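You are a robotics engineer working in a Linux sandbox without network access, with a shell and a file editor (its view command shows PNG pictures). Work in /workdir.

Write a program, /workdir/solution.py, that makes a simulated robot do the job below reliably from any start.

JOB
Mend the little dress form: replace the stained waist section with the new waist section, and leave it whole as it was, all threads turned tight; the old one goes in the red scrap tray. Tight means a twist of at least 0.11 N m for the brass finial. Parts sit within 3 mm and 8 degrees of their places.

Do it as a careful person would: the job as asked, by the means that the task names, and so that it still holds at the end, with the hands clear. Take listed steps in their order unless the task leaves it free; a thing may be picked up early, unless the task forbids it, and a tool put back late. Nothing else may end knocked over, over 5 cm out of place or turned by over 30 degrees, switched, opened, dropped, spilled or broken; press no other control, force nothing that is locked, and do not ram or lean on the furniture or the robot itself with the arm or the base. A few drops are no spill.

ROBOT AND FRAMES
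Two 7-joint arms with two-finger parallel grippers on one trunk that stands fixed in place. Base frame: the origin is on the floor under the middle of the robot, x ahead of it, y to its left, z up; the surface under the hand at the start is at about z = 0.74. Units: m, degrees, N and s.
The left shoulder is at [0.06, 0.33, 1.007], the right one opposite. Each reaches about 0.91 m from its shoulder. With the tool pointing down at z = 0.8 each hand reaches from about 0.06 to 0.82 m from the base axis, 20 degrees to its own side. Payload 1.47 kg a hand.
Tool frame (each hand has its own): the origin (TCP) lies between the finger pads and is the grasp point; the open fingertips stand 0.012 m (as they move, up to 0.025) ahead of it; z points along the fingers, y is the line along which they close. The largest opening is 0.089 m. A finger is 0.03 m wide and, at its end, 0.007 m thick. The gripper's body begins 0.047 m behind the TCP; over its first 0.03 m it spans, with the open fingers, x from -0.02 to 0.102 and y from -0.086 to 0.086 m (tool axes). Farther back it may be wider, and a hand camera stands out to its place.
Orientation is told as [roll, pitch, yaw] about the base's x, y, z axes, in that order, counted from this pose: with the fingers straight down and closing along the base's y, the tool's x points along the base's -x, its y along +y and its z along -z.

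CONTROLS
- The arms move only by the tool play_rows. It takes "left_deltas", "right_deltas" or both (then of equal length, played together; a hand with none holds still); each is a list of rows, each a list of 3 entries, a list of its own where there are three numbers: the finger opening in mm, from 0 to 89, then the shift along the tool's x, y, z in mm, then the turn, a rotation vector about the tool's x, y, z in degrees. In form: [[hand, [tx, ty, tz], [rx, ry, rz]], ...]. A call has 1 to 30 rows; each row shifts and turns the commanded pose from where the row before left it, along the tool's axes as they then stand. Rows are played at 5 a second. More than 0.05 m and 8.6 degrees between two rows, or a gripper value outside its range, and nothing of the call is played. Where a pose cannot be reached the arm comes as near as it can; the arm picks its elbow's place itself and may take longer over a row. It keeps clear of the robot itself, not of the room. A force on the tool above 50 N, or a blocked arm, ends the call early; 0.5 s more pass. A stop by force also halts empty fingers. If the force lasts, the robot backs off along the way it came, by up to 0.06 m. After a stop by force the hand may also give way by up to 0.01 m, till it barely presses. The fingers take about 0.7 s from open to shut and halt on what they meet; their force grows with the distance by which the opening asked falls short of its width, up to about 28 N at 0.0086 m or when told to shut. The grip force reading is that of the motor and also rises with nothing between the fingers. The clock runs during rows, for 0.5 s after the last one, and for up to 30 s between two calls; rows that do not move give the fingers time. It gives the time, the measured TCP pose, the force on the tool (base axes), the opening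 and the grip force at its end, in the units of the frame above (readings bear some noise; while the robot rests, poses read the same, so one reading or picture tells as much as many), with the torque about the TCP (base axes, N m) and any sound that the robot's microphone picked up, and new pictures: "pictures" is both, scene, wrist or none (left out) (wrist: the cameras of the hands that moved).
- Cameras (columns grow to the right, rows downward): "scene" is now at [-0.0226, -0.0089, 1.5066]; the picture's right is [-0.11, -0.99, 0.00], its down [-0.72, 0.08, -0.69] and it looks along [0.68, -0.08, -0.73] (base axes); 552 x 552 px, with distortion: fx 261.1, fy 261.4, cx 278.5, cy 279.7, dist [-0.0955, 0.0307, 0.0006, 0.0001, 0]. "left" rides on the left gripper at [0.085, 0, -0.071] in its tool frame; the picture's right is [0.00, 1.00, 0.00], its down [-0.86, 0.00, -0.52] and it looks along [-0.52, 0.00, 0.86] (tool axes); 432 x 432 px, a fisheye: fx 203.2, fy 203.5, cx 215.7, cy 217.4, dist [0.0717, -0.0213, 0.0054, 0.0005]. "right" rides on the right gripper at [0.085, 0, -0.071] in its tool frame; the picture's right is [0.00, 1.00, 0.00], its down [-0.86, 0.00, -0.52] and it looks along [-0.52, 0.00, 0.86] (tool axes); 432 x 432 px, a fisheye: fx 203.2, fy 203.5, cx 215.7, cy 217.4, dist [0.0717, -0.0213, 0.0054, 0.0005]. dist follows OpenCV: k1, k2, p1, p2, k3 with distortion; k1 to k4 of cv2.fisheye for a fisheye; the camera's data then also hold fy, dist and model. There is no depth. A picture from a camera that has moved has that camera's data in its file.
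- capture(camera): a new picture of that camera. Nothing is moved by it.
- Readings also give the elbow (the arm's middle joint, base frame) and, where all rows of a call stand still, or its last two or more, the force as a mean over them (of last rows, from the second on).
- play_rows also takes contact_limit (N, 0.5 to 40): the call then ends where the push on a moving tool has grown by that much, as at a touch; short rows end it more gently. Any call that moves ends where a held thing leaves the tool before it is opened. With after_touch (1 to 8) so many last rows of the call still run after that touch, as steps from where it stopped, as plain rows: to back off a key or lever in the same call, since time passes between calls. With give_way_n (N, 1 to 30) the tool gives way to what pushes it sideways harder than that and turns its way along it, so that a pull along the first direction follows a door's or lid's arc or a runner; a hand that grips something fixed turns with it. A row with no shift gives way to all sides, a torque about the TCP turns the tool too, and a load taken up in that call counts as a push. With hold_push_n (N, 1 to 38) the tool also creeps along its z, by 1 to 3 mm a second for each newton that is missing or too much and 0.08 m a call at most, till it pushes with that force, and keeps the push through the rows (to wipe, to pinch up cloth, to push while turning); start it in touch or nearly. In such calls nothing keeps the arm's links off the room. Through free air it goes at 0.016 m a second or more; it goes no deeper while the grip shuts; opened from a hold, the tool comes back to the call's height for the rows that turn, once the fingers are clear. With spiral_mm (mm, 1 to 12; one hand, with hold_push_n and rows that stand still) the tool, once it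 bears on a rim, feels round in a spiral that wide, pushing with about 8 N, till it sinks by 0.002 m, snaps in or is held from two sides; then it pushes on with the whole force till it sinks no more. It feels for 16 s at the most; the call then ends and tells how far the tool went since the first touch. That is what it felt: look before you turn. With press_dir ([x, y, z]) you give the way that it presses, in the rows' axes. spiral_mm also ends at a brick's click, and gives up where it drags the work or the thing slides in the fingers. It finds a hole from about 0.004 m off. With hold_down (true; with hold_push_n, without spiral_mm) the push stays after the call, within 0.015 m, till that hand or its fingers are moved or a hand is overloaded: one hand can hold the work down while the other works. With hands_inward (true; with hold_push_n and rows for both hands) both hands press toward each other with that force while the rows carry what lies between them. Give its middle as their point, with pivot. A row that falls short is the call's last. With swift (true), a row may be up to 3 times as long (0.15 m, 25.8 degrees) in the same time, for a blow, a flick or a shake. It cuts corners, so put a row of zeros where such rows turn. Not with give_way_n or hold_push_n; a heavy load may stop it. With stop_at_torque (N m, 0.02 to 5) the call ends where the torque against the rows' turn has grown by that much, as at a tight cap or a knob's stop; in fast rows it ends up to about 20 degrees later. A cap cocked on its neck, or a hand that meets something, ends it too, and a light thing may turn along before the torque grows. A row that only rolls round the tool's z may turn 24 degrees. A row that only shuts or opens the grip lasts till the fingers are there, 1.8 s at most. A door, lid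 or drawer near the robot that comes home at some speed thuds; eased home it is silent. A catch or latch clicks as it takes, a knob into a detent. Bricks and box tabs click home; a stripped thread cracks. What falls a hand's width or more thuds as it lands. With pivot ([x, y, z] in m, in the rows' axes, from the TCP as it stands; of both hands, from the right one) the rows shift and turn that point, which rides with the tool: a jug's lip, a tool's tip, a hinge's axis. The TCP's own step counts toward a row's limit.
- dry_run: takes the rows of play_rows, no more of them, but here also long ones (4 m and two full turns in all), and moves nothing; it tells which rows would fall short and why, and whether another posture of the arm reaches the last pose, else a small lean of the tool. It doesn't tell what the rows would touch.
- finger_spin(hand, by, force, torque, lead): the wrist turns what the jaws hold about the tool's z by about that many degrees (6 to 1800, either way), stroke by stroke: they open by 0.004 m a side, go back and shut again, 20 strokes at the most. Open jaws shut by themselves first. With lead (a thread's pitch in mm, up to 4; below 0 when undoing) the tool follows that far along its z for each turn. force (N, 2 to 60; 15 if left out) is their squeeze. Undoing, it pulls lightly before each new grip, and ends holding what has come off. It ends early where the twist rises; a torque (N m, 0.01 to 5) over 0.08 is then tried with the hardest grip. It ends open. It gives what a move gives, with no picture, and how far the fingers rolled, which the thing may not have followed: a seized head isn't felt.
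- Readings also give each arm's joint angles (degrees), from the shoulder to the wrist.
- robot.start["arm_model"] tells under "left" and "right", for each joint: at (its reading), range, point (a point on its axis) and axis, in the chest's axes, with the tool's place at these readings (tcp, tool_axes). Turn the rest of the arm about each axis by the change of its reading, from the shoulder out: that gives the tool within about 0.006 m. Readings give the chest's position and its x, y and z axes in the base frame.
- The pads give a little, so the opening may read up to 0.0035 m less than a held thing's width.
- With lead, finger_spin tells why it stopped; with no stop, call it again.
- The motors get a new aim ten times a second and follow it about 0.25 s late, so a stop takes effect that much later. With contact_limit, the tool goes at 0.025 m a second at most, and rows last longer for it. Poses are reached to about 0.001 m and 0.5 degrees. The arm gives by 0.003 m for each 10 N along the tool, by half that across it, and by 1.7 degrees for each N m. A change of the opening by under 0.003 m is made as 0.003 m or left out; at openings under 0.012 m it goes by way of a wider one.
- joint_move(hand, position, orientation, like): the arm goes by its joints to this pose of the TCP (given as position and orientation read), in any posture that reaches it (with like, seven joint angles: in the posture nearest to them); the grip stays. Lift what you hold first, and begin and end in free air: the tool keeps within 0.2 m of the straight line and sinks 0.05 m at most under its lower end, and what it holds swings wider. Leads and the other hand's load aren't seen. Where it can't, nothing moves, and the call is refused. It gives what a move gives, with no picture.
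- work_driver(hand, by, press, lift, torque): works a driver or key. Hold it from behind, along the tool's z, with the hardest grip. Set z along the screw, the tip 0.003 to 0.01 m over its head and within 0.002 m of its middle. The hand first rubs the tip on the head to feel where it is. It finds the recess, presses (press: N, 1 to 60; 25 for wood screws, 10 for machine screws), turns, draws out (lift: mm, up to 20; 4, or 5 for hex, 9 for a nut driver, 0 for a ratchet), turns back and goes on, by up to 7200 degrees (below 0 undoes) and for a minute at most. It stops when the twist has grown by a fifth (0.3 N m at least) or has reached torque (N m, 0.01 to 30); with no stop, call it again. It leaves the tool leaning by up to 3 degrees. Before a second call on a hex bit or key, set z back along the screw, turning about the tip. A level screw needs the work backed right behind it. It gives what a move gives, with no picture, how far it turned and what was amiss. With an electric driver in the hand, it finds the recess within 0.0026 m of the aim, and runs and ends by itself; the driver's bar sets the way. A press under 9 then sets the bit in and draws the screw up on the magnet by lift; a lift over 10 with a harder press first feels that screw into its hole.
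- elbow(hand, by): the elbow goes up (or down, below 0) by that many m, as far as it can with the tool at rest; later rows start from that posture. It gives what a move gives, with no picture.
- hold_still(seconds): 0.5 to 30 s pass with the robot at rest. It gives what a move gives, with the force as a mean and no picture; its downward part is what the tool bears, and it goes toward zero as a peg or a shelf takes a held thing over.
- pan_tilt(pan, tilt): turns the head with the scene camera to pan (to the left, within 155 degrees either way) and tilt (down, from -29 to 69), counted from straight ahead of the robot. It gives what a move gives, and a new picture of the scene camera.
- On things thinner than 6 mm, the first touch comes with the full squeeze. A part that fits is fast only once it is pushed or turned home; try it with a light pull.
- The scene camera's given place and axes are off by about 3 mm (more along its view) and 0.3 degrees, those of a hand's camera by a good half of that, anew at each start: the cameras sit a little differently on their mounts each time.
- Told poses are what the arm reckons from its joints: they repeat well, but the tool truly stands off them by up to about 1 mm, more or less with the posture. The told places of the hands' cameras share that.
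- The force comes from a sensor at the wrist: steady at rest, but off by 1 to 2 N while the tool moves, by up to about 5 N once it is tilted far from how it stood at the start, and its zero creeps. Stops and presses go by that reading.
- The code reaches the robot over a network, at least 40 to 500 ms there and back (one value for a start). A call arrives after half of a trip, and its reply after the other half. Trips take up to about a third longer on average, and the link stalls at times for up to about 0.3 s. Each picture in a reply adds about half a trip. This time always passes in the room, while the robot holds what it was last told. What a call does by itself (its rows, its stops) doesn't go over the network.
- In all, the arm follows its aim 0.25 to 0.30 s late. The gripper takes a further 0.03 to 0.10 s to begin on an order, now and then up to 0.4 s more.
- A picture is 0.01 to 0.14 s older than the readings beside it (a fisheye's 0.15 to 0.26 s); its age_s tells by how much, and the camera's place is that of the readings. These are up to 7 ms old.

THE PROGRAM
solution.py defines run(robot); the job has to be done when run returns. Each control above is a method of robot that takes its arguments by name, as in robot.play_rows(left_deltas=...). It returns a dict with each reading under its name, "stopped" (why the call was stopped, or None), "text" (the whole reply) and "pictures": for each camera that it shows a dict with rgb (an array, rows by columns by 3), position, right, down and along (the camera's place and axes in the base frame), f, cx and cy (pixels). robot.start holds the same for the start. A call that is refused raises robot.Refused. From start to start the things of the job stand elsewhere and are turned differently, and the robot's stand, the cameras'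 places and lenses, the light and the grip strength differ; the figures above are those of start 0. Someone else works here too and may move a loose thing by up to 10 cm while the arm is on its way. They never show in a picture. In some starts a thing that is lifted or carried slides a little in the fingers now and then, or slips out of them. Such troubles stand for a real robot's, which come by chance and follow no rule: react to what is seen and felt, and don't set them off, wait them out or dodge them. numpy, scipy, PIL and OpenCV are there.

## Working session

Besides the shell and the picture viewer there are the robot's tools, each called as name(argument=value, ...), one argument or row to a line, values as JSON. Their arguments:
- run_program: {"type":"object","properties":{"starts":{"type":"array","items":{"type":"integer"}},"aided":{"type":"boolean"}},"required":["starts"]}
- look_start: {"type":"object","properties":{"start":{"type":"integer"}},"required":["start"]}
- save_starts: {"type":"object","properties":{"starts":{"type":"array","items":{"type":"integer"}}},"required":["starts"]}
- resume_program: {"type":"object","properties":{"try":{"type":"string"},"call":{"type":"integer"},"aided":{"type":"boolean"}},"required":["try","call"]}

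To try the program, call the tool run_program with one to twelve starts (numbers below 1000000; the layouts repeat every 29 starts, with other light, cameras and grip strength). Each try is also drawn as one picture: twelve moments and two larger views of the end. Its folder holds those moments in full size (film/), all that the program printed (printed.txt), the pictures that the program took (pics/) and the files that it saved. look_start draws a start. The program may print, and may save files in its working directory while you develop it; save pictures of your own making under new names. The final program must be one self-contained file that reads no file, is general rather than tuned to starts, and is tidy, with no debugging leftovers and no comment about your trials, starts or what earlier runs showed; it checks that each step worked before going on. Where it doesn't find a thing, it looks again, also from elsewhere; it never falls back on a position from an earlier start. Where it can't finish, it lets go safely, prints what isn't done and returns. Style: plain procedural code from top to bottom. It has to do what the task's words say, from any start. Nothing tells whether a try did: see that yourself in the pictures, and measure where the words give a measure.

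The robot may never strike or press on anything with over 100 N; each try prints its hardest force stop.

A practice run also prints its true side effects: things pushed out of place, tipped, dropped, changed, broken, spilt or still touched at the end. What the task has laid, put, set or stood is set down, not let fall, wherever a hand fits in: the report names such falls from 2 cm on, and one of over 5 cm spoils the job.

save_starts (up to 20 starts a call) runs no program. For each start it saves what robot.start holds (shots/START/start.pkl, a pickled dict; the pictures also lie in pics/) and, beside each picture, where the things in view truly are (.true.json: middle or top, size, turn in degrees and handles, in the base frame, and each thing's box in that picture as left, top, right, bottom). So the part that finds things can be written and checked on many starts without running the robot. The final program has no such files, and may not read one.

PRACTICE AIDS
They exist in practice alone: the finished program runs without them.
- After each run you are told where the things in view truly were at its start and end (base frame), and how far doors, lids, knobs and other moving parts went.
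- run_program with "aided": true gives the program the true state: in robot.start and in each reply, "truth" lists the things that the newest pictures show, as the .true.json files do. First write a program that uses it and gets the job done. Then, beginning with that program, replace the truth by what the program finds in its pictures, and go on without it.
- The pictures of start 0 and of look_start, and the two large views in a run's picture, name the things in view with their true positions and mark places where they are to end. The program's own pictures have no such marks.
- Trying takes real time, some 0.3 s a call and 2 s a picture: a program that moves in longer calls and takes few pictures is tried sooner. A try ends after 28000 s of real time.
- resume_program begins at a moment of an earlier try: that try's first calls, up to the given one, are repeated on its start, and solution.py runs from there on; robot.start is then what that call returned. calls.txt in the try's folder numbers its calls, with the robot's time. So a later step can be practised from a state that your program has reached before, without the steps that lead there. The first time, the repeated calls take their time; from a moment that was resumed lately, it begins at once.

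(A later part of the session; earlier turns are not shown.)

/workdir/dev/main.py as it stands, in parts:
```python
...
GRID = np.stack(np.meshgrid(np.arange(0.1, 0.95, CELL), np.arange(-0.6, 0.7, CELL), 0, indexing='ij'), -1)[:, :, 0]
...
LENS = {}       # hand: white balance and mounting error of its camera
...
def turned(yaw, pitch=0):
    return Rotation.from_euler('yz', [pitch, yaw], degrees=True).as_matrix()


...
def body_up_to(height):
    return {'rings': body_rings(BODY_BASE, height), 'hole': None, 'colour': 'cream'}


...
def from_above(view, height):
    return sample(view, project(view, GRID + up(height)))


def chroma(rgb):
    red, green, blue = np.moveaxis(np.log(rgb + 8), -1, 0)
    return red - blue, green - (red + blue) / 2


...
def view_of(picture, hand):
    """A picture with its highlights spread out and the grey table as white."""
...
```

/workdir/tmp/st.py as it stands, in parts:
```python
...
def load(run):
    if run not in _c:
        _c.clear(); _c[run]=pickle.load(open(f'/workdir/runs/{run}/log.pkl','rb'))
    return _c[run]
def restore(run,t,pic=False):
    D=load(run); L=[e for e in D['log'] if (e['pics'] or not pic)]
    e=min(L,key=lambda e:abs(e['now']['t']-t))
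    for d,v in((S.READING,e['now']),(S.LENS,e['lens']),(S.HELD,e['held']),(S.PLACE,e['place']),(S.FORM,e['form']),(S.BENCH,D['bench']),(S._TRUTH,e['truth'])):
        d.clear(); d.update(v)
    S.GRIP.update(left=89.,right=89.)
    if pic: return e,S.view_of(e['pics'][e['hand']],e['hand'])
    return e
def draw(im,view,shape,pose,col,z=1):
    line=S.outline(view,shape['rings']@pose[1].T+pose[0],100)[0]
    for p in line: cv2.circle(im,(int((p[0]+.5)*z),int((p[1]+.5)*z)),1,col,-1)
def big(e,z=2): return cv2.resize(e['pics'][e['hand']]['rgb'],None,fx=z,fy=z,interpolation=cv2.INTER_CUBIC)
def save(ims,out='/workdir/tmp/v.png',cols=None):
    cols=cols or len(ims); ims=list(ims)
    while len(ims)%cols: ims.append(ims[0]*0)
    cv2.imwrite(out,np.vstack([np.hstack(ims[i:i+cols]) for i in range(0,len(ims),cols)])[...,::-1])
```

run_program(
  starts=[55,58,59,60,61,62,63,64,65,67,68,71],
)

```text
start 55: the program ran to its end; ended at 820 s after 513 calls; force stops 0; side effects: none; picture: runs/058_start55/film.png
truly, at the start (base frame, m): dress form foot middle [0.604, 0.017, 0.86], turned -97.0 degrees; seat section middle [0.607, 0.017, 0.806], turned -97.0 degrees; hip section middle [0.607, 0.017, 0.828], turned -97.0 degrees; new waist section middle [0.578, 0.176, 0.755], turned -91.0 degrees; rib section middle [0.602, 0.017, 0.872], turned -97.0 degrees; bust section middle [0.6, 0.018, 0.894], turned -97.0 degrees; chest section middle [0.601, 0.017, 0.916], turned -97.0 degrees; shoulder section middle [0.605, 0.017, 0.938], turned -97.0 degrees; neck block middle [0.604, 0.017, 0.959], turned -97.0 degrees; brass finial middle [0.604, 0.017, 0.986], turned -97.0 degrees; stained waist section middle [0.605, 0.017, 0.85], turned -97.0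 degrees; red scrap tray top [0.488, -0.147, 0.744], turned -85.0 degrees
truly, at the end (base frame, m): dress form foot middle [0.605, 0.016, 0.86], turned -96.0 degrees; seat section middle [0.607, 0.017, 0.806], turned -96.0 degrees; hip section middle [0.607, 0.017, 0.828], turned -96.0 degrees; new waist section middle [0.605, 0.017, 0.85], turned -96.0 degrees; rib section middle [0.602, 0.016, 0.872], turned -95.0 degrees; bust section middle [0.6, 0.016, 0.894], turned -94.0 degrees; chest section middle [0.601, 0.016, 0.916], turned -95.0 degrees; shoulder section middle [0.605, 0.016, 0.938], turned -94.0 degrees; neck block middle [0.605, 0.016, 0.959], turned -85.0 degrees; brass finial middle [0.605, 0.016, 0.986], turned -97.0 degrees; stained waist section middle [0.48, -0.143, 0.755], turned -124.0 degrees; red scrap tray top [0.489, -0.146, 0.744], turned -85.0 degrees
The dress form is mended; its finial bore a twist of 0.29 N m.

start 58: the program ran to its end; ended at 956 s after 509 calls; force stops 0; side effects: none; picture: runs/058_start58/film.png
truly, at the start (base frame, m): dress form foot middle [0.585, 0.008, 0.86], turned -95.0 degrees; seat section middle [0.588, 0.008, 0.806], turned -95.0 degrees; hip section middle [0.588, 0.008, 0.828], turned -95.0 degrees; new waist section middle [0.553, 0.171, 0.755], turned -96.0 degrees; rib section middle [0.583, 0.008, 0.872], turned -95.0 degrees; bust section middle [0.581, 0.008, 0.894], turned -95.0 degrees; chest section middle [0.582, 0.008, 0.916], turned -95.0 degrees; shoulder section middle [0.586, 0.008, 0.938], turned -95.0 degrees; neck block middle [0.586, 0.008, 0.959], turned -95.0 degrees; brass finial middle [0.585, 0.008, 0.986], turned -95.0 degrees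; stained waist section middle [0.586, 0.008, 0.85], turned -95.0 degrees; red scrap tray top [0.483, -0.154, 0.744], turned -91.0 degrees; red scrap tray middle [0.483, -0.154, 0.752], turned -91.0 degrees; green spares tray middle [0.553, 0.171, 0.746], turned -96.0 degrees
truly, at the end (base frame, m): dress form foot middle [0.586, 0.008, 0.86], turned -93.0 degrees; seat section middle [0.588, 0.008, 0.806], turned -94.0 degrees; hip section middle [0.588, 0.008, 0.828], turned -94.0 degrees; new waist section middle [0.586, 0.008, 0.85], turned -94.0 degrees; rib section middle [0.583, 0.008, 0.872], turned -93.0 degrees; bust section middle [0.581, 0.008, 0.894], turned -92.0 degrees; chest section middle [0.582, 0.008, 0.916], turned -92.0 degrees; shoulder section middle [0.586, 0.008, 0.938], turned -92.0 degrees; neck block middle [0.587, 0.008, 0.959], turned -93.0 degrees; brass finial middle [0.586, 0.008, 0.986], turned -86.0 degrees; stained waist section middle [0.479, -0.155, 0.755], turned -94.0 degrees; red scrap tray top [0.483, -0.153, 0.744], turned -91.0 degrees
The dress form is mended; its finial bore a twist of 0.25 N m.

start 59: the program ran to its end; ended at 860 s after 504 calls; force stops 0; side effects: none; picture: runs/058_start59/film.png
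truly, at the start (base frame, m): dress form foot middle [0.559, 0.029, 0.86], turned -111.0 degrees; seat section middle [0.562, 0.028, 0.806], turned -111.0 degrees; hip section middle [0.562, 0.028, 0.828], turned -111.0 degrees; new waist section middle [0.575, 0.193, 0.755], turned -89.0 degrees; rib section middle [0.557, 0.03, 0.872], turned -111.0 degrees; bust section middle [0.555, 0.031, 0.894], turned -111.0 degrees; chest section middle [0.556, 0.03, 0.916], turned -111.0 degrees; shoulder section middle [0.56, 0.029, 0.938], turned -111.0 degrees; neck block middle [0.559, 0.029, 0.959], turned -111.0 degrees; brass finial middle [0.559, 0.029, 0.986], turned -111.0 degrees; stained waist section middle [0.56, 0.029, 0.85], turned -111.0 degrees; red scrap tray top [0.482, -0.175, 0.744], turned -105.0 degrees; red scrap tray middle [0.482, -0.175, 0.752], turned -105.0 degrees; green spares tray middle [0.575, 0.193, 0.746], turned -89.0 degrees
truly, at the end (base frame, m): dress form foot middle [0.559, 0.029, 0.86], turned -111.0 degrees; seat section middle [0.561, 0.028, 0.806], turned -111.0 degrees; hip section middle [0.561, 0.028, 0.828], turned -111.0 degrees; new waist section middle [0.559, 0.029, 0.85], turned -110.0 degrees; rib section middle [0.556, 0.03, 0.872], turned -110.0 degrees; bust section middle [0.554, 0.031, 0.894], turned -109.0 degrees; chest section middle [0.556, 0.03, 0.916], turned -111.0 degrees; shoulder section middle [0.559, 0.029, 0.938], turned -110.0 degrees; neck block middle [0.559, 0.029, 0.959], turned -110.0 degrees; brass finial middle [0.559, 0.029, 0.986], turned -112.0 degrees; stained waist section middle [0.48, -0.174, 0.755], turned -110.0 degrees; red scrap tray top [0.482, -0.175, 0.744], turned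 -105.0 degrees
The dress form is mended; its finial bore a twist of 0.23 N m.

start 60: the program ran to its end; ended at 872 s after 506 calls; force stops 0; side effects: none; picture: runs/058_start60/film.png
truly, at the start (base frame, m): dress form foot middle [0.471, -0.019, 0.86], turned -79.0 degrees; seat section middle [0.473, -0.019, 0.806], turned -79.0 degrees; hip section middle [0.473, -0.019, 0.828], turned -79.0 degrees; new waist section middle [0.562, 0.165, 0.755], turned -91.0 degrees; rib section middle [0.468, -0.02, 0.872], turned -79.0 degrees; bust section middle [0.466, -0.02, 0.894], turned -79.0 degrees; chest section middle [0.467, -0.02, 0.916], turned -79.0 degrees; shoulder section middle [0.471, -0.019, 0.938], turned -79.0 degrees; neck block middle [0.471, -0.019, 0.959], turned -79.0 degrees; brass finial middle [0.471, -0.019, 0.986], turned -79.0 degrees; stained waist section middle [0.471, -0.019, 0.85], turned -79.0 degrees; red scrap tray top [0.523, -0.198, 0.744], turned -104.0 degrees
truly, at the end (base frame, m): dress form foot middle [0.47, -0.019, 0.86], turned -78.0 degrees; seat section middle [0.473, -0.019, 0.806], turned -78.0 degrees; hip section middle [0.473, -0.019, 0.828], turned -78.0 degrees; new waist section middle [0.471, -0.019, 0.85], turned -78.0 degrees; rib section middle [0.468, -0.019, 0.872], turned -79.0 degrees; bust section middle [0.466, -0.02, 0.894], turned -79.0 degrees; chest section middle [0.467, -0.02, 0.916], turned -78.0 degrees; shoulder section middle [0.471, -0.019, 0.938], turned -78.0 degrees; neck block middle [0.47, -0.019, 0.959], turned -79.0 degrees; brass finial middle [0.471, -0.019, 0.986], turned -76.0 degrees; stained waist section middle [0.52, -0.198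, 0.755], turned -15.0 degrees; red scrap tray top [0.523, -0.198, 0.744], turned -104.0 degrees
384 SHORT (([ 0.5112, -0.1944,
384 UNWIND l[ 0.5102 -0.1913  
The dress form is mended; its finial bore a twist of 0.29 N m.

start 61: the program ran to its end; ended at 797 s after 497 calls; force stops 0; side effects: none; picture: runs/058_start61/film.png
truly, at the start (base frame, m): dress form foot middle [0.5, 0.088, 0.86], turned -73.0 degrees; seat section middle [0.502, 0.089, 0.806], turned -73.0 degrees; hip section middle [0.502, 0.089, 0.828], turned -73.0 degrees; new waist section middle [0.623, 0.264, 0.755], turned -86.0 degrees; rib section middle [0.497, 0.087, 0.872], turned -73.0 degrees; bust section middle [0.495, 0.087, 0.894], turned -73.0 degrees; chest section middle [0.497, 0.087, 0.916], turned -73.0 degrees; shoulder section middle [0.501, 0.088, 0.938], turned -73.0 degrees; neck block middle [0.5, 0.088, 0.959], turned -73.0 degrees; brass finial middle [0.5, 0.088, 0.986], turned -73.0 degrees; stained waist section middle [0.5, 0.088, 0.85], turned -73.0 degrees; red scrap tray top [0.524, -0.093, 0.744], turned -106.0 degrees; red scrap tray middle [0.524, -0.093, 0.752], turned -106.0 degrees
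truly, at the end (base frame, m): dress form foot middle [0.5, 0.091, 0.86], turned -75.0 degrees; seat section middle [0.502, 0.092, 0.806], turned -75.0 degrees; hip section middle [0.502, 0.092, 0.828], turned -75.0 degrees; new waist section middle [0.501, 0.091, 0.85], turned -75.0 degrees; rib section middle [0.497, 0.09, 0.872], turned -75.0 degrees; bust section middle [0.496, 0.089, 0.894], turned -74.0 degrees; chest section middle [0.497, 0.09, 0.916], turned -74.0 degrees; shoulder section middle [0.501, 0.091, 0.938], turned -74.0 degrees; neck block middle [0.501, 0.091, 0.959], turned -72.0 degrees; brass finial middle [0.5, 0.091, 0.986], turned -79.0 degrees; stained waist section middle [0.524, -0.09, 0.755], turned -30.0 degrees; red scrap tray top [0.524, -0.093, 0.744], turned -106.0 degrees
The dress form is mended; its finial bore a twist of 0.25 N m.

start 62: the program ran to its end; ended at 54 s after 33 calls; force stops 0; side effects: none; picture: runs/058_start62/film.png
truly, at the start (base frame, m): dress form foot middle [0.618, 0.129, 0.86], turned -100.0 degrees; seat section middle [0.62, 0.128, 0.806], turned -100.0 degrees; hip section middle [0.62, 0.128, 0.828], turned -100.0 degrees; new waist section middle [0.567, 0.309, 0.755], turned -89.0 degrees; rib section middle [0.615, 0.129, 0.872], turned -100.0 degrees; bust section middle [0.613, 0.129, 0.894], turned -100.0 degrees; chest section middle [0.614, 0.129, 0.916], turned -100.0 degrees; shoulder section middle [0.618, 0.128, 0.938], turned -100.0 degrees; neck block middle [0.618, 0.129, 0.959], turned -100.0 degrees; brass finial middle [0.618, 0.129, 0.986], turned -100.0 degrees; stained waist section middle [0.618, 0.129, 0.85], turned -100.0 degrees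; red scrap tray top [0.56, -0.048, 0.744], turned -79.0 degrees
truly, at the end (base frame, m): dress form foot middle [0.618, 0.129, 0.86], turned -100.0 degrees; seat section middle [0.62, 0.128, 0.806], turned -100.0 degrees; hip section middle [0.62, 0.128, 0.828], turned -100.0 degrees; new waist section middle [0.567, 0.309, 0.755], turned -89.0 degrees; rib section middle [0.615, 0.129, 0.872], turned -100.0 degrees; bust section middle [0.613, 0.129, 0.894], turned -100.0 degrees; chest section middle [0.614, 0.129, 0.916], turned -100.0 degrees; shoulder section middle [0.618, 0.128, 0.938], turned -100.0 degrees; neck block middle [0.618, 0.129, 0.959], turned -100.0 degrees; brass finial middle [0.618, 0.129, 0.986], turned -100.0 degrees; stained waist section middle [0.618, 0.129, 0.85], turned -100.0 degrees; red scrap tray top [0.56, -0.048, 0.744], turned -79.0 degrees
Not finished: the dress form is not to be seen standing. On the post: old waist, rib, bust, chest, shoulder, neck, finial.

start 63: the program ran to its end; ended at 855 s after 539 calls; force stops 0; side effects: none; picture: runs/058_start63/film.png
truly, at the start (base frame, m): dress form foot middle [0.519, 0.14, 0.86], turned -101.0 degrees; seat section middle [0.522, 0.14, 0.806], turned -101.0 degrees; hip section middle [0.522, 0.14, 0.828], turned -101.0 degrees; new waist section middle [0.581, 0.3, 0.755], turned -91.0 degrees; rib section middle [0.517, 0.14, 0.872], turned -101.0 degrees; bust section middle [0.515, 0.141, 0.894], turned -101.0 degrees; chest section middle [0.516, 0.141, 0.916], turned -101.0 degrees; shoulder section middle [0.52, 0.14, 0.938], turned -101.0 degrees; neck block middle [0.519, 0.14, 0.959], turned -101.0 degrees; brass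 finial middle [0.519, 0.14, 0.986], turned -101.0 degrees; stained waist section middle [0.52, 0.14, 0.85], turned -101.0 degrees; red scrap tray top [0.618, -0.043, 0.744], turned -76.0 degrees
truly, at the end (base frame, m): dress form foot middle [0.519, 0.14, 0.86], turned -101.0 degrees; seat section middle [0.521, 0.14, 0.806], turned -102.0 degrees; hip section middle [0.521, 0.14, 0.828], turned -102.0 degrees; new waist section middle [0.519, 0.14, 0.85], turned -102.0 degrees; rib section middle [0.516, 0.141, 0.872], turned -101.0 degrees; bust section middle [0.514, 0.141, 0.894], turned -100.0 degrees; chest section middle [0.515, 0.141, 0.916], turned -100.0 degrees; shoulder section middle [0.519, 0.14, 0.938], turned -101.0 degrees; neck block middle [0.519, 0.14, 0.959], turned -99.0 degrees; brass finial middle [0.519, 0.14, 0.986], turned -91.0 degrees; stained waist section middle [0.623, -0.04, 0.755], turned -139.0 degrees; red scrap tray top [0.619, -0.043, 0.744], turned -76.0 degrees
494 SLIP bust r[0.39   0.0418 
494 RECOVER bust [0.39   0.041
The dress form is mended; its finial bore a twist of 0.27 N m.

start 64: the program ran to its end; ended at 899 s after 493 calls; force stops 0; side effects: none; picture: runs/058_start64/film.png
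truly, at the start (base frame, m): dress form foot middle [0.634, 0.175, 0.86], turned -132.0 degrees; seat section middle [0.635, 0.173, 0.806], turned -132.0 degrees; hip section middle [0.635, 0.173, 0.828], turned -132.0 degrees; new waist section middle [0.545, 0.349, 0.755], turned -87.0 degrees; rib section middle [0.631, 0.177, 0.872], turned -132.0 degrees; bust section middle [0.63, 0.178, 0.894], turned -132.0 degrees; chest section middle [0.631, 0.177, 0.916], turned -132.0 degrees; shoulder section middle [0.634, 0.174, 0.938], turned -132.0 degrees; neck block middle [0.634, 0.175, 0.959], turned -132.0 degrees; brass finial middle [0.634, 0.175, 0.986], turned -132.0 degrees; stained waist section middle [0.634, 0.175, 0.85], turned -132.0 degrees; red scrap tray top [0.572, -0.007, 0.744], turned -86.0 degrees
truly, at the end (base frame, m): dress form foot middle [0.634, 0.175, 0.86], turned -132.0 degrees; seat section middle [0.636, 0.173, 0.806], turned -133.0 degrees; hip section middle [0.635, 0.174, 0.828], turned -133.0 degrees; new waist section middle [0.634, 0.175, 0.85], turned -133.0 degrees; rib section middle [0.632, 0.177, 0.872], turned -132.0 degrees; bust section middle [0.63, 0.178, 0.894], turned -132.0 degrees; chest section middle [0.631, 0.177, 0.916], turned -132.0 degrees; shoulder section middle [0.634, 0.174, 0.938], turned -132.0 degrees; neck block middle [0.634, 0.174, 0.959], turned -132.0 degrees; brass finial middle [0.634, 0.175, 0.986], turned -123.0 degrees; stained waist section middle [0.566, -0.01, 0.755], turned -124.0 degrees; red scrap tray top [0.572, -0.006, 0.744], turned -86.0 degrees
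The dress form is mended; its finial bore a twist of 0.26 N m.

start 65: the program ran to its end; ended at 975 s after 547 calls; force stops 0; side effects: none; picture: runs/058_start65/film.png
truly, at the start (base frame, m): dress form foot middle [0.664, 0.09, 0.86], turned -104.0 degrees; seat section middle [0.666, 0.089, 0.806], turned -105.0 degrees; hip section middle [0.666, 0.089, 0.828], turned -105.0 degrees; new waist section middle [0.53, 0.262, 0.755], turned -84.0 degrees; rib section middle [0.661, 0.091, 0.872], turned -105.0 degrees; bust section middle [0.659, 0.091, 0.894], turned -105.0 degrees; chest section middle [0.66, 0.091, 0.916], turned -105.0 degrees; shoulder section middle [0.664, 0.09, 0.938], turned -105.0 degrees; neck block middle [0.664, 0.09, 0.959], turned -105.0 degrees; brass finial middle [0.664, 0.09, 0.986], turned -104.0 degrees; stained waist section middle [0.664, 0.09, 0.85], turned -105.0 degrees; red scrap tray top [0.572, -0.099, 0.744], turned -75.0 degrees
truly, at the end (base frame, m): dress form foot middle [0.664, 0.09, 0.86], turned -104.0 degrees; seat section middle [0.666, 0.09, 0.806], turned -104.0 degrees; hip section middle [0.666, 0.09, 0.828], turned -104.0 degrees; new waist section middle [0.664, 0.09, 0.85], turned -104.0 degrees; rib section middle [0.661, 0.091, 0.872], turned -103.0 degrees; bust section middle [0.659, 0.091, 0.894], turned -104.0 degrees; chest section middle [0.66, 0.091, 0.916], turned -103.0 degrees; shoulder section middle [0.664, 0.09, 0.938], turned -103.0 degrees; neck block middle [0.664, 0.09, 0.959], turned -102.0 degrees; brass finial middle [0.664, 0.09, 0.986], turned -81.0 degrees; stained waist section middle [0.563, -0.1, 0.755], turned -124.0 degrees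; red scrap tray top [0.573, -0.099, 0.744], turned -75.0 degrees
694 SLIP finial l[0.4018 0.520
694 RECOVER finial [0.4018 0.5
The dress form is mended; its finial bore a twist of 0.35 N m.

start 67: the program ran to its end; ended at 863 s after 505 calls; force stops 0; side effects: none; picture: runs/058_start67/film.png
truly, at the start (base frame, m): dress form foot middle [0.654, 0.174, 0.86], turned -74.0 degrees; seat section middle [0.656, 0.175, 0.806], turned -74.0 degrees; hip section middle [0.656, 0.175, 0.828], turned -74.0 degrees; new waist section middle [0.65, 0.346, 0.755], turned -100.0 degrees; rib section middle [0.651, 0.173, 0.872], turned -74.0 degrees; bust section middle [0.649, 0.173, 0.894], turned -74.0 degrees; chest section middle [0.65, 0.173, 0.916], turned -74.0 degrees; shoulder section middle [0.654, 0.174, 0.938], turned -74.0 degrees; neck block middle [0.654, 0.174, 0.959], turned -74.0 degrees; brass finial middle [0.654, 0.174, 0.986], turned -74.0 degrees; stained waist section middle [0.654, 0.174, 0.85], turned -74.0 degrees; red scrap tray top [0.648, 0.003, 0.744], turned -93.0 degrees
truly, at the end (base frame, m): dress form foot middle [0.653, 0.175, 0.86], turned -75.0 degrees; seat section middle [0.655, 0.176, 0.806], turned -75.0 degrees; hip section middle [0.655, 0.176, 0.828], turned -75.0 degrees; new waist section middle [0.653, 0.176, 0.85], turned -75.0 degrees; rib section middle [0.651, 0.174, 0.872], turned -75.0 degrees; bust section middle [0.649, 0.174, 0.894], turned -74.0 degrees; chest section middle [0.65, 0.174, 0.916], turned -74.0 degrees; shoulder section middle [0.654, 0.175, 0.938], turned -74.0 degrees; neck block middle [0.653, 0.176, 0.959], turned -73.0 degrees; brass finial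 middle [0.653, 0.175, 0.986], turned -63.0 degrees; stained waist section middle [0.647, 0.004, 0.755], turned -30.0 degrees; red scrap tray top [0.648, 0.003, 0.744], turned -93.0 degrees
The dress form is mended; its finial bore a twist of 0.24 N m.

start 68: the program ran to its end; ended at 865 s after 496 calls; force stops 0; side effects: none; picture: runs/058_start68/film.png
truly, at the start (base frame, m): dress form foot middle [0.584, 0.136, 0.86], turned -94.0 degrees; seat section middle [0.587, 0.136, 0.806], turned -94.0 degrees; hip section middle [0.586, 0.136, 0.828], turned -94.0 degrees; new waist section middle [0.633, 0.311, 0.755], turned -100.0 degrees; rib section middle [0.581, 0.136, 0.872], turned -94.0 degrees; bust section middle [0.579, 0.136, 0.894], turned -94.0 degrees; chest section middle [0.58, 0.136, 0.916], turned -94.0 degrees; shoulder section middle [0.585, 0.136, 0.938], turned -94.0 degrees; neck block middle [0.584, 0.136, 0.959], turned -94.0 degrees; brass finial middle [0.584, 0.136, 0.986], turned -94.0 degrees; stained waist section middle [0.584, 0.136, 0.85], turned -94.0 degrees; red scrap tray top [0.624, -0.056, 0.744], turned -88.0 degrees
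truly, at the end (base frame, m): dress form foot middle [0.584, 0.136, 0.86], turned -94.0 degrees; seat section middle [0.587, 0.136, 0.806], turned -94.0 degrees; hip section middle [0.587, 0.136, 0.828], turned -94.0 degrees; new waist section middle [0.585, 0.136, 0.85], turned -94.0 degrees; rib section middle [0.581, 0.136, 0.872], turned -93.0 degrees; bust section middle [0.58, 0.136, 0.894], turned -93.0 degrees; chest section middle [0.581, 0.136, 0.916], turned -92.0 degrees; shoulder section middle [0.585, 0.136, 0.938], turned -93.0 degrees; neck block middle [0.585, 0.136, 0.959], turned -95.0 degrees; brass finial middle [0.584, 0.136, 0.986], turned -88.0 degrees; stained waist section middle [0.615, -0.061, 0.755], turned -125.0 degrees; red scrap tray top [0.624, -0.056, 0.744], turned -88.0 degrees
The dress form is mended; its finial bore a twist of 0.25 N m.

start 71: the program ran to its end; ended at 875 s after 505 calls; force stops 0; side effects: none; picture: runs/058_start71/film.png
truly, at the start (base frame, m): dress form foot middle [0.499, 0.153, 0.86], turned -87.0 degrees; seat section middle [0.502, 0.154, 0.806], turned -87.0 degrees; hip section middle [0.502, 0.153, 0.828], turned -87.0 degrees; new waist section middle [0.538, 0.352, 0.755], turned -106.0 degrees; rib section middle [0.497, 0.153, 0.872], turned -87.0 degrees; bust section middle [0.495, 0.153, 0.894], turned -87.0 degrees; chest section middle [0.496, 0.153, 0.916], turned -87.0 degrees; shoulder section middle [0.5, 0.153, 0.938], turned -87.0 degrees; neck block middle [0.499, 0.153, 0.959], turned -87.0 degrees; brass finial middle [0.499, 0.153, 0.986], turned -87.0 degrees; stained waist section middle [0.5, 0.153, 0.85], turned -87.0 degrees; red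 scrap tray top [0.534, -0.013, 0.744], turned -89.0 degrees; red scrap tray middle [0.534, -0.013, 0.752], turned -89.0 degrees
truly, at the end (base frame, m): dress form foot middle [0.499, 0.154, 0.86], turned -90.0 degrees; seat section middle [0.501, 0.154, 0.806], turned -90.0 degrees; hip section middle [0.501, 0.154, 0.828], turned -90.0 degrees; new waist section middle [0.499, 0.154, 0.85], turned -90.0 degrees; rib section middle [0.496, 0.154, 0.872], turned -91.0 degrees; bust section middle [0.494, 0.154, 0.894], turned -90.0 degrees; chest section middle [0.495, 0.154, 0.916], turned -89.0 degrees; shoulder section middle [0.499, 0.154, 0.938], turned -89.0 degrees; neck block middle [0.498, 0.154, 0.959], turned -89.0 degrees; brass finial middle [0.499, 0.154, 0.986], turned -84.0 degrees; stained waist section middle [0.534, -0.01, 0.755], turned -16.0 degrees; red scrap tray top [0.534, -0.013, 0.744], turned -89.0 degrees
447 RECOVER rib [0.3489 0.1209
The dress form is mended; its finial bore a twist of 0.28 N m.
```

```bash
cd /workdir; cut -c1-250 runs/058_start62/log.txt | head -40; echo; grep -n "neck" runs/058_start55/log.txt | cut -c1-220; echo; awk '$1>=425 && $1<=475' runs/058_start71/log.txt | cut -c1-250;  awk '$1>=370 && $1<=410' runs/058_start60/log.txt | cut -c1-250
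```

```text
0 survey [0.6125 0.125  0.795 ] [ 0.5574 -0.0467] [0.53   0.2625 0.    ] 0.1920000000000001
8 form [0.6172 0.1285 0.795 ] -102.6 q0.26 
12 form [0.6171 0.1286 0.795 ] -99.9 q0.27 
17 form [0.6202 0.1295 0.795 ] 89.0 q0.20 
25 form [0.6164 0.126  0.795 ] -99.5 q0.67 
35 form [0.6175 0.1276 0.795 ] -103.9 q0.28 
39 form [0.6179 0.1285 0.795 ] -100.8 q0.25 
47 form [0.6155 0.1172 0.795 ] -122.2 q0.17 
47 UNFINISHED the dress form is not to be seen standing Traceback (most recent call last):
  File "solution.py", line 1415, in run
    watch_form(robot, hand, lambda: (at_height(FORM['pose'][0] - [0.07, 0, 0], SAFE_HEIGHT), -130 * SIDE[hand], 0),
    ~~~~~~~~~~^^^^^^^^^^^^^^^^^^^^^^^^^^^^^^^^^^^^^^^^^^^^^^^^^^^^^^^^^^^^^^^^^^^^^^^^^^^^^^^^^^^^^^^^^^^^^^^^^^^^^
               afresh=True)
               ^^^^^^^^^^^^
  File "solution.py", line 658, in watch_form
    raise Unfinished('the dress form is not to be seen standing')
<run_path>.Unfinished: the dress form is not to be seen standing

54 END

32:170 ---- neck row
34:180 top neck [0.6041 0.0167 0.9524] yaw -97 up 1.00 q0.69 
35:184 grip neck r[0.603  0.0076 0.9755] 83/60 F[-0.7, -0.1, -0.3] M[0.09, -0.05, -0.1] g28.8
36:190 held neck moved [-0.4 -0.2  0. ] lean 0.9 q0.68 
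38:197 down neck 3.8 r[0.3205 0.3766 0.7669] 90/60 F[-0.4, -0.1, -0.1] M[0.15, -0.05, -0.1] g28.8
39:202 follow neck [0.3201 0.3865 0.7419] yaw -88 up 1.00 q0.78 
159:572 ---- neck post
160:576 take neck right (([0.3201, 0.3766, 0.7665]), (90.0), 60) None
161:576 follow neck [0.32   0.3862 0.7407] yaw -82 up 1.00 q0.83 
162:580 follow neck [0.3199 0.3856 0.7412] yaw -84 up 1.00 q0.71 
163:582 grip neck r[0.3208 0.376  0.7673] 90/60 F[-0.8, -0.7, -0.6] M[0.17, -0.07, -0.12] g28.8
165:587 held neck moved [ 0.7 -0.4  0. ] lean 0.4 q0.74 
166:590 held neck moved [ 0.1 -1.6  0. ] lean 6.7 q0.63 
167:592 above neck  r[0.6034 0.0078 1.012 ] 86/60 F[-0.8, -0.4, -0.9] M[0.16, -0.06, -0.11] g28.3
168:595 slide neck -0.9 r[0.604  0.0078 0.9754] 86/60 F[-0.8, -0.7, -0.2] M[0.17, -0.07, -0.11] g28.3
170:600 on post neck {0.949: (0.83), 0.967: (0.34), 0.981: (0.09)}

432 SPIRAL new waist 73.5 l[0.4993 0.1623 0.9381] -86/61 F[0.5, 0.4, 0.1] M[0.0, 0.02, -0.05] g46.6
436 slide new waist 0.1 l[0.4986 0.1624 0.8647] -86/61 F[0.6, 0.2, 0.8] M[-0.01, 0.01, -0.05] g46.6
443 form [0.4995 0.1528 0.795 ] -87.3 q0.48 
443 on post new waist {0.839: (0.73), 0.967: (0.05), 0.981: (0.03)}
443 ---- rib post
446 take rib left (([0.3482, 0.1211, 0.7665]), (-90.06302244135844), 60) None
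447 follow rib [0.2853 0.1103 0.7409] yaw 89 up 1.00 q0.40 
447 RECOVER rib [0.3489 0.1209 0.826 ]
454 form [0.4993 0.1521 0.795 ] -85.8 q0.79 
454 on post rib {0.861: (-0.21), 0.967: (0.06), 0.981: (-0.01)}
459 search rib [('[0.2895 0.1101 0.7386] yaw -92 up 1.00', (0.97)), ('[ 0.3379 -0.1771  0.7402] yaw 116 up 1.00', (0.26)), ('[ 0.3385 -0.071   0.74  ] yaw 147 up 1.00', (0.23)), ('[ 0.3143 -0.4355  0.7411] yaw 135 up 1.00', (0.22)), ('[ 0.4297 -0.42 
465 inspect rib [0.2901 0.1103 0.7378] yaw -92 up 1.00 q0.87 0 
467 inspect rib [0.2899 0.1101 0.738 ] yaw -91 up 1.00 q0.84 0 
470 inspect rib [0.2901 0.1102 0.738 ] yaw -92 up 1.00 q0.84 0 
475 take rib left (([0.2876, 0.1202, 0.7645]), (-91.54030449605358), 60) None
375 down old waist 1.5 l[ 0.5117 -0.1949  0.7716] -15/60 F[-0.5, 0.0, 0.8] M[-0.04, -0.08, -0.01] g46.8
380 follow old waist [ 0.5221 -0.1976  0.745 ] yaw -14 up 1.00 q0.84 
380 ---- new waist post
384 SHORT (([ 0.5112, -0.1944,  1.17  ]), (-15.041245293727371), (59.60043057471485)) l[ 0.5102 -0.1913  1.1203] -15/60 F[-0.5, 0.4, -0.5] M[-0.06, -0.12, -0.04] g71.6
384 UNWIND l[ 0.5102 -0.1913  1.1203] -15/60 F[-0.5, 0.4, -0.5] M[-0.06, -0.12, -0.04] g71.6 [-110.8, -51.6, 162.9, 29.5, 147.8, -59.2, -124.8]
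394 take new waist left (([0.5599, 0.1661, 0.7669]), (-91.70227491483826), 0) 0
395 follow new waist [0.5609 0.1647 0.7427] yaw -92 up 1.00 q0.90 
399 follow new waist [0.5609 0.165  0.7426] yaw -92 up 1.00 q0.81 
401 grip new waist l[0.5604 0.1658 0.7676] -91/0 F[-0.7, 0.2, 0.1] M[-0.03, -0.11, 0.0] g46.8
408 down new waist -0.1 l[0.3199 0.1812 0.7635] -90/-0 F[0.0, 0.0, -0.1] M[-0.01, -0.01, -0.01] g46.8
```

```bash
cd /workdir/tmp; cat > t1.py <<'E'
from st import *
D=load('058_start62')
ims=[]
for e in D['log']:
    if e['pics'] and e['now']['t']>0:
        e,v=restore('058_start62',e['now']['t'],True)
        im=big(e,1); draw(im,v,S.body_up_to(0.949),(np.array([0.618,0.129,0.795]),S.turned(-100)),(255,0,0),1)
        cv2.putText(im,str(e['now']['t']),(5,20),0,0.6,(255,255,0)); ims.append(im)
save(ims[:9],cols=3)
E
python3 t1.py
```

```text
(no output)
```

View /workdir/tmp/v.png

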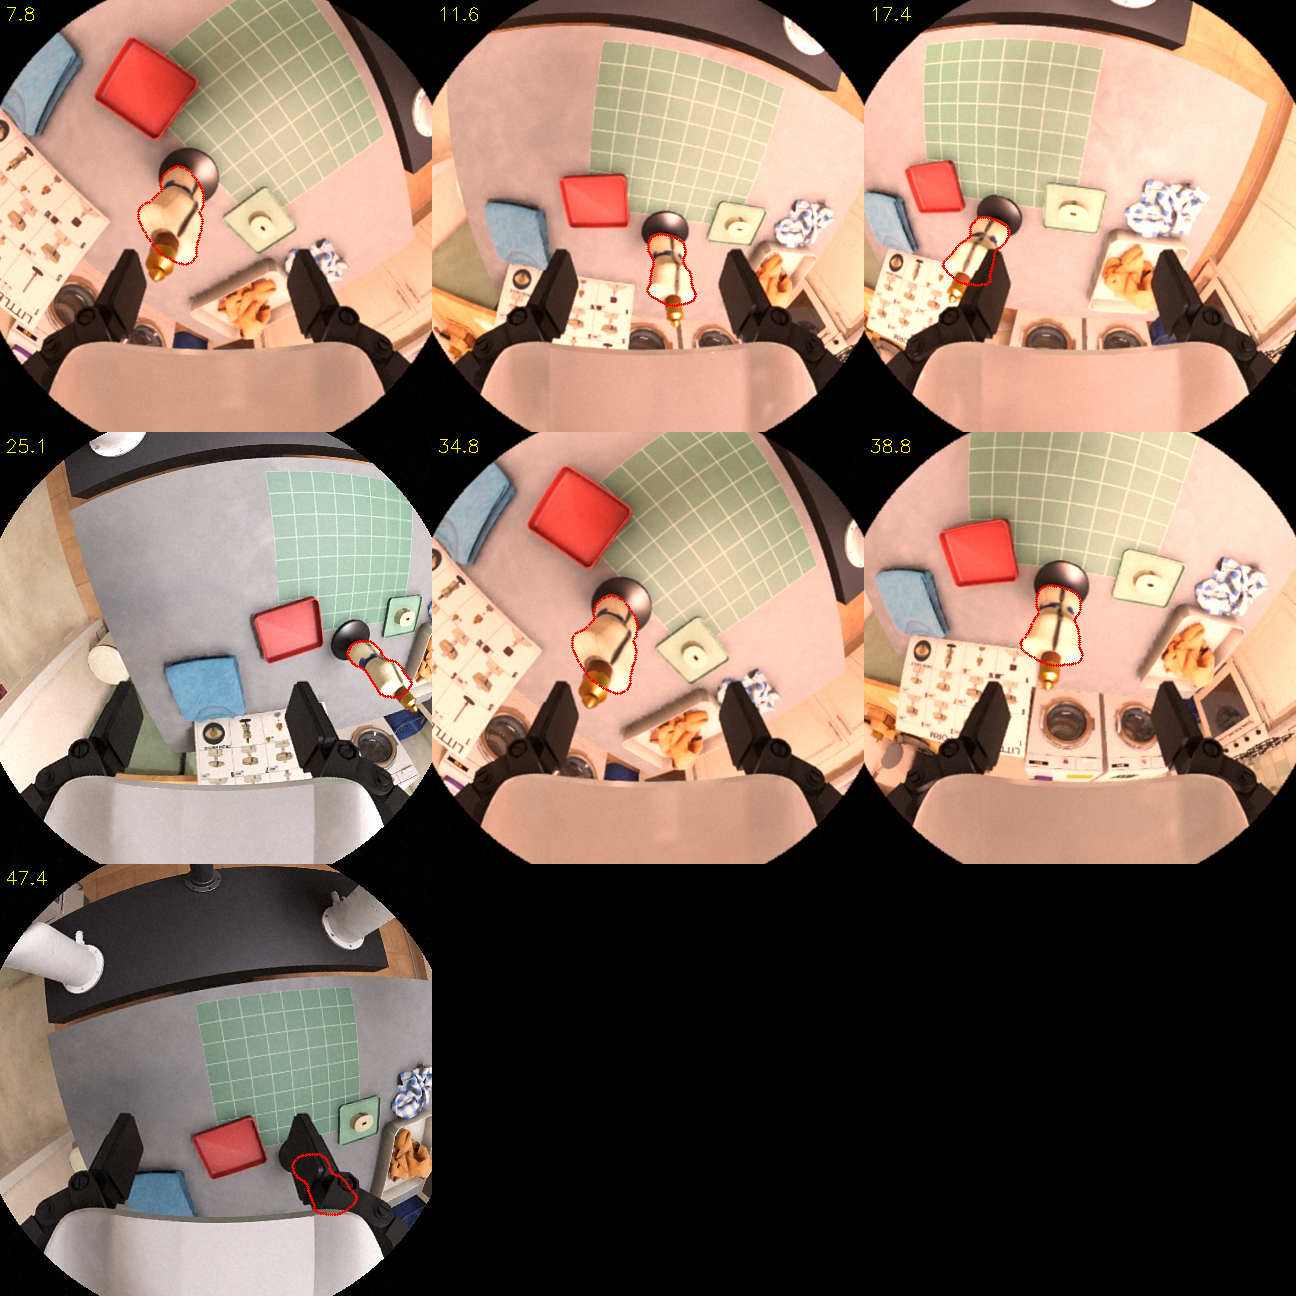

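```bash
cd /workdir; ls shots | tr '\n' ' '; cd tmp; python3 - <<'E'
from st import *
D=load('058_start62'); print(D['log'][-1]['lens'])
e=D['log'][0]
for h in ('left','right'):
    rgb=np.float32(e['pics'][h]['rgb']); p=rgb[370:420,130:300].reshape(-1,3); print(h,np.median(p,0),S.chroma(np.median(p,0)))
E
```

```text
0 1 10 11 12 13 14 15 16 17 18 19 2 20 21 22 23 24 25 26 27 28 3 4 5 6 7 8 9 {'left': {'white': array([0.8894, 0.9602, 1.1988], dtype=float32), 'shift': array([0., 0., 0.]), 'checks': 0}, 'right': {'white': array([0.9664, 1.02  , 1.0153], dtype=float32), 'shift': array([0., 0., 0.]), 'checks': 0}}
left [227. 164. 137.] (np.float32(0.48285198), np.float32(-0.07066536))
right [225. 213. 211.] (np.float32(0.06196642), np.float32(-0.021892548))
```

save_starts(
  starts=[62,2001,2002,2003,2004,2005,2006,2007,2008,2009,2010,2011,2012,2013,2014,2015,2016,2017,2018,2019],
)

```text
shots/62: start.pkl, pics/000_scene.true.json, pics/000_right.true.json, pics/000_left.true.json
shots/2001: start.pkl, pics/000_scene.true.json, pics/000_right.true.json, pics/000_left.true.json
shots/2002: start.pkl, pics/000_scene.true.json, pics/000_right.true.json, pics/000_left.true.json
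shots/2003: start.pkl, pics/000_scene.true.json, pics/000_right.true.json, pics/000_left.true.json
shots/2004: start.pkl, pics/000_scene.true.json, pics/000_right.true.json, pics/000_left.true.json
shots/2005: start.pkl, pics/000_scene.true.json, pics/000_right.true.json, pics/000_left.true.json
shots/2006: start.pkl, pics/000_scene.true.json, pics/000_right.true.json, pics/000_left.true.json
shots/2007: start.pkl, pics/000_scene.true.json, pics/000_right.true.json, pics/000_left.true.json
shots/2008: start.pkl, pics/000_scene.true.json, pics/000_right.true.json, pics/000_left.true.json
shots/2009: start.pkl, pics/000_scene.true.json, pics/000_right.true.json, pics/000_left.true.json
shots/2010: start.pkl, pics/000_scene.true.json, pics/000_right.true.json, pics/000_left.true.json
shots/2011: start.pkl, pics/000_scene.true.json, pics/000_right.true.json, pics/000_left.true.json
shots/2012: start.pkl, pics/000_scene.true.json, pics/000_right.true.json, pics/000_left.true.json
shots/2013: start.pkl, pics/000_scene.true.json, pics/000_right.true.json, pics/000_left.true.json
shots/2014: start.pkl, pics/000_scene.true.json, pics/000_right.true.json, pics/000_left.true.json
shots/2015: start.pkl, pics/000_scene.true.json, pics/000_right.true.json, pics/000_left.true.json
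shots/2016: start.pkl, pics/000_scene.true.json, pics/000_right.true.json, pics/000_left.true.json
shots/2017: start.pkl, pics/000_scene.true.json, pics/000_right.true.json, pics/000_left.true.json
shots/2018: start.pkl, pics/000_scene.true.json, pics/000_right.true.json, pics/000_left.true.json
shots/2019: start.pkl, pics/000_scene.true.json, pics/000_right.true.json, pics/000_left.true.json
```

save_starts(
  starts=[2020,2021,2022,2023,2024,2025,2026,2027,2028,2029,2030,2031,2032,2033,2034,2035,2036,2037,2038,2039],
)

```text
shots/2020: start.pkl, pics/000_scene.true.json, pics/000_right.true.json, pics/000_left.true.json
shots/2021: start.pkl, pics/000_scene.true.json, pics/000_right.true.json, pics/000_left.true.json
shots/2022: start.pkl, pics/000_scene.true.json, pics/000_right.true.json, pics/000_left.true.json
shots/2023: start.pkl, pics/000_scene.true.json, pics/000_right.true.json, pics/000_left.true.json
shots/2024: start.pkl, pics/000_scene.true.json, pics/000_right.true.json, pics/000_left.true.json
shots/2025: start.pkl, pics/000_scene.true.json, pics/000_right.true.json, pics/000_left.true.json
shots/2026: start.pkl, pics/000_scene.true.json, pics/000_right.true.json, pics/000_left.true.json
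shots/2027: start.pkl, pics/000_scene.true.json, pics/000_right.true.json, pics/000_left.true.json
shots/2028: start.pkl, pics/000_scene.true.json, pics/000_right.true.json, pics/000_left.true.json
shots/2029: start.pkl, pics/000_scene.true.json, pics/000_right.true.json, pics/000_left.true.json
shots/2030: start.pkl, pics/000_scene.true.json, pics/000_right.true.json, pics/000_left.true.json
shots/2031: start.pkl, pics/000_scene.true.json, pics/000_right.true.json, pics/000_left.true.json
shots/2032: start.pkl, pics/000_scene.true.json, pics/000_right.true.json, pics/000_left.true.json
shots/2033: start.pkl, pics/000_scene.true.json, pics/000_right.true.json, pics/000_left.true.json
shots/2034: start.pkl, pics/000_scene.true.json, pics/000_right.true.json, pics/000_left.true.json
shots/2035: start.pkl, pics/000_scene.true.json, pics/000_right.true.json, pics/000_left.true.json
shots/2036: start.pkl, pics/000_scene.true.json, pics/000_right.true.json, pics/000_left.true.json
shots/2037: start.pkl, pics/000_scene.true.json, pics/000_right.true.json, pics/000_left.true.json
shots/2038: start.pkl, pics/000_scene.true.json, pics/000_right.true.json, pics/000_left.true.json
shots/2039: start.pkl, pics/000_scene.true.json, pics/000_right.true.json, pics/000_left.true.json
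```

save_starts(
  starts=[2040,2041,2042,2043,2044,2045,2046,2047,2048,2049,2050,2051,2052,2053,2054,2055,2056,2057,2058,2059],
)

```text
shots/2040: start.pkl, pics/000_scene.true.json, pics/000_right.true.json, pics/000_left.true.json
shots/2041: start.pkl, pics/000_scene.true.json, pics/000_right.true.json, pics/000_left.true.json
shots/2042: start.pkl, pics/000_scene.true.json, pics/000_right.true.json, pics/000_left.true.json
shots/2043: start.pkl, pics/000_scene.true.json, pics/000_right.true.json, pics/000_left.true.json
shots/2044: start.pkl, pics/000_scene.true.json, pics/000_right.true.json, pics/000_left.true.json
shots/2045: start.pkl, pics/000_scene.true.json, pics/000_right.true.json, pics/000_left.true.json
shots/2046: start.pkl, pics/000_scene.true.json, pics/000_right.true.json, pics/000_left.true.json
shots/2047: start.pkl, pics/000_scene.true.json, pics/000_right.true.json, pics/000_left.true.json
shots/2048: start.pkl, pics/000_scene.true.json, pics/000_right.true.json, pics/000_left.true.json
shots/2049: start.pkl, pics/000_scene.true.json, pics/000_right.true.json, pics/000_left.true.json
shots/2050: start.pkl, pics/000_scene.true.json, pics/000_right.true.json, pics/000_left.true.json
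shots/2051: start.pkl, pics/000_scene.true.json, pics/000_right.true.json, pics/000_left.true.json
shots/2052: start.pkl, pics/000_scene.true.json, pics/000_right.true.json, pics/000_left.true.json
shots/2053: start.pkl, pics/000_scene.true.json, pics/000_right.true.json, pics/000_left.true.json
shots/2054: start.pkl, pics/000_scene.true.json, pics/000_right.true.json, pics/000_left.true.json
shots/2055: start.pkl, pics/000_scene.true.json, pics/000_right.true.json, pics/000_left.true.json
shots/2056: start.pkl, pics/000_scene.true.json, pics/000_right.true.json, pics/000_left.true.json
shots/2057: start.pkl, pics/000_scene.true.json, pics/000_right.true.json, pics/000_left.true.json
shots/2058: start.pkl, pics/000_scene.true.json, pics/000_right.true.json, pics/000_left.true.json
shots/2059: start.pkl, pics/000_scene.true.json, pics/000_right.true.json, pics/000_left.true.json
```

save_starts(
  starts=[2060,2061,2062,2063,2064,2065,2066,2067,2068,2069,2070,2071,2072,2073,2074,2075,2076,2077,2078,2079],
)

```text
shots/2060: start.pkl, pics/000_scene.true.json, pics/000_right.true.json, pics/000_left.true.json
shots/2061: start.pkl, pics/000_scene.true.json, pics/000_right.true.json, pics/000_left.true.json
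shots/2062: start.pkl, pics/000_scene.true.json, pics/000_right.true.json, pics/000_left.true.json
shots/2063: start.pkl, pics/000_scene.true.json, pics/000_right.true.json, pics/000_left.true.json
shots/2064: start.pkl, pics/000_scene.true.json, pics/000_right.true.json, pics/000_left.true.json
shots/2065: start.pkl, pics/000_scene.true.json, pics/000_right.true.json, pics/000_left.true.json
shots/2066: start.pkl, pics/000_scene.true.json, pics/000_right.true.json, pics/000_left.true.json
shots/2067: start.pkl, pics/000_scene.true.json, pics/000_right.true.json, pics/000_left.true.json
shots/2068: start.pkl, pics/000_scene.true.json, pics/000_right.true.json, pics/000_left.true.json
shots/2069: start.pkl, pics/000_scene.true.json, pics/000_right.true.json, pics/000_left.true.json
shots/2070: start.pkl, pics/000_scene.true.json, pics/000_right.true.json, pics/000_left.true.json
shots/2071: start.pkl, pics/000_scene.true.json, pics/000_right.true.json, pics/000_left.true.json
shots/2072: start.pkl, pics/000_scene.true.json, pics/000_right.true.json, pics/000_left.true.json
shots/2073: start.pkl, pics/000_scene.true.json, pics/000_right.true.json, pics/000_left.true.json
shots/2074: start.pkl, pics/000_scene.true.json, pics/000_right.true.json, pics/000_left.true.json
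shots/2075: start.pkl, pics/000_scene.true.json, pics/000_right.true.json, pics/000_left.true.json
shots/2076: start.pkl, pics/000_scene.true.json, pics/000_right.true.json, pics/000_left.true.json
shots/2077: start.pkl, pics/000_scene.true.json, pics/000_right.true.json, pics/000_left.true.json
shots/2078: start.pkl, pics/000_scene.true.json, pics/000_right.true.json, pics/000_left.true.json
shots/2079: start.pkl, pics/000_scene.true.json, pics/000_right.true.json, pics/000_left.true.json
```

```bash
cd /workdir/tmp; cat > starts.py <<'E'
from st import *
import glob,os,json
def all_starts():
    f='/workdir/tmp/starts.pkl'
    out=pickle.load(open(f,'rb')) if os.path.exists(f) else {}
    n0=len(out)
    for d in glob.glob('/workdir/shots/*'):
        n=int(d.split('/')[-1])
        if n not in out: out[n]={h:pickle.load(open(d+'/start.pkl','rb'))['pictures'][h] for h in('left','right')}
    for d in glob.glob('/workdir/runs/*/log.pkl'):
        n=int(d.split('/')[-2].split('start')[1])
        if n not in out:
            e=pickle.load(open(d,'rb'))['log'][0]
            if e['now']['t']==0: out[n]={h:e['pics'][h] for h in('left','right')}
    if len(out)>n0: pickle.dump(out,open(f,'wb'))
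    return dict(sorted(out.items()))
E
cat > wb.py <<'E'
from starts import *
A=all_starts(); rows=[]
for n,P in A.items():
    for h in P:
        S.LENS.clear(); v=S.view_of(P[h],h); w=S.LENS[h]['white']
        v['rgb']/=w
        body=np.median(v['rgb'][370:420,130:300].reshape(-1,3),0)
        rgb=S.from_above(v,S.TABLE)[(abs(S.GRID[...,0]-0.42)<0.12)&(abs(S.GRID[...,1])<0.45)]
        # reference: table beside the mat
        t=S.from_above(v,S.TABLE)[(abs(S.GRID[...,0]-0.38)<0.06)&(abs(abs(S.GRID[...,1])-0.38)<0.05)]
        t=np.median(t,0)
        rows.append((n,h=='left',*S.chroma(body),body.mean(),*S.chroma(t),t.mean(),*S.chroma(200/w)))
R=np.array(rows); np.set_printoptions(precision=3,suppress=True,linewidth=200)
print(len(R)); print(np.percentile(R[:,2:],[0,2,50,98,100],axis=0))
print('body-table',np.percentile(R[:,2:4]-R[:,5:7],[0,2,50,98,100],axis=0))
print('used-table',np.percentile(R[:,8:10]-R[:,5:7],[0,2,50,98,100],axis=0))
print(R[np.argsort(-abs(R[:,8]-R[:,5])-3*abs(R[:,9]-R[:,6]))[:10]])
print(R[np.argsort(R[:,5])[[0,1,2,-4,-3,-2,-1]]]);print(R[np.argsort(R[:,7])[[0,1,2,-4,-3,-2,-1]]])
E
python3 wb.py
```

```text
310
[[ -0.235  -0.107 123.333  -0.267  -0.091 130.84   -0.273  -0.044]
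 [ -0.047  -0.041 132.907  -0.13   -0.047 137.718  -0.128  -0.038]
 [  0.105  -0.018 164.667   0.017  -0.015 171.135   0.018  -0.018]
 [  0.241   0.009 215.98    0.16    0.084 214.698   0.162   0.009]
 [  0.556   0.014 236.672   0.41    0.091 230.48    0.287   0.069]]
body-table [[-0.014 -0.111]
 [ 0.01  -0.093]
 [ 0.094  0.   ]
 [ 0.172  0.013]
 [ 0.188  0.023]]
used-table [[-0.123 -0.11 ]
 [-0.033 -0.093]
 [-0.003 -0.001]
 [ 0.049  0.013]
 [ 0.068  0.161]]
[[  62.       1.       0.556   -0.107  181.932    0.41    -0.091  215.088    0.287    0.069]
 [2076.       0.       0.09    -0.02   157.333   -0.006    0.09   155.805    0.03    -0.02 ]
 [  42.       1.       0.112   -0.01   170.333    0.005    0.086  149.399    0.048   -0.009]
 [  47.       0.       0.06    -0.008  175.      -0.021    0.089  158.978    0.018   -0.006]
 [  75.       0.       0.116   -0.026  183.489    0.063    0.068  156.782    0.106   -0.027]
 [  46.       0.       0.06    -0.019  200.296   -0.026    0.077  174.628    0.021   -0.016]
 [2018.       0.       0.097   -0.037  175.667   -0.005    0.055  162.129    0.046   -0.036]
 [2048.       0.       0.111   -0.015  171.       0.018    0.071  145.501    0.057   -0.023]
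 [  13.       0.      -0.012   -0.006  163.667   -0.098    0.084  151.328   -0.05    -0.006]
 [  15.       0.       0.062   -0.014  168.667   -0.02     0.074  158.276    0.024   -0.017]]
[[2066.       0.      -0.235    0.012  172.372   -0.267    0.004  169.301   -0.273    0.012]
 [  60.       0.      -0.144   -0.004  192.992   -0.153   -0.     178.885   -0.155    0.002]
 [2069.       1.       0.028   -0.035  135.333   -0.153   -0.046  177.249   -0.132   -0.034]
 [  16.       1.       0.324    0.013  160.       0.192    0.006  183.517    0.176    0.017]
 [2054.       0.       0.227    0.007  185.975    0.193    0.016  194.31     0.175    0.003]
 [2051.       0.       0.241   -0.013  141.       0.232   -0.009  137.191    0.229   -0.015]
 [  62.       1.       0.556   -0.107  181.932    0.41    -0.091  215.088    0.287    0.069]]
[[  11.       0.       0.017   -0.026  168.      -0.008   -0.03   130.84    -0.021   -0.021]
 [  70.       1.       0.175   -0.028  134.       0.084   -0.031  133.892    0.084   -0.03 ]
 [  17.       0.       0.025   -0.006  148.667   -0.063    0.082  135.374   -0.015   -0.006]
 [2059.       1.       0.065   -0.01   175.333   -0.075   -0.014  218.479   -0.043   -0.019]
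 [2075.       0.       0.172   -0.022  234.057    0.106   -0.011  220.592    0.107   -0.021]
 [  65.       1.       0.185   -0.005  184.191    0.055   -0.006  228.658    0.038   -0.008]
 [2058.       0.       0.103   -0.026  216.231    0.057   -0.025  230.48     0.055   -0.025]]
```

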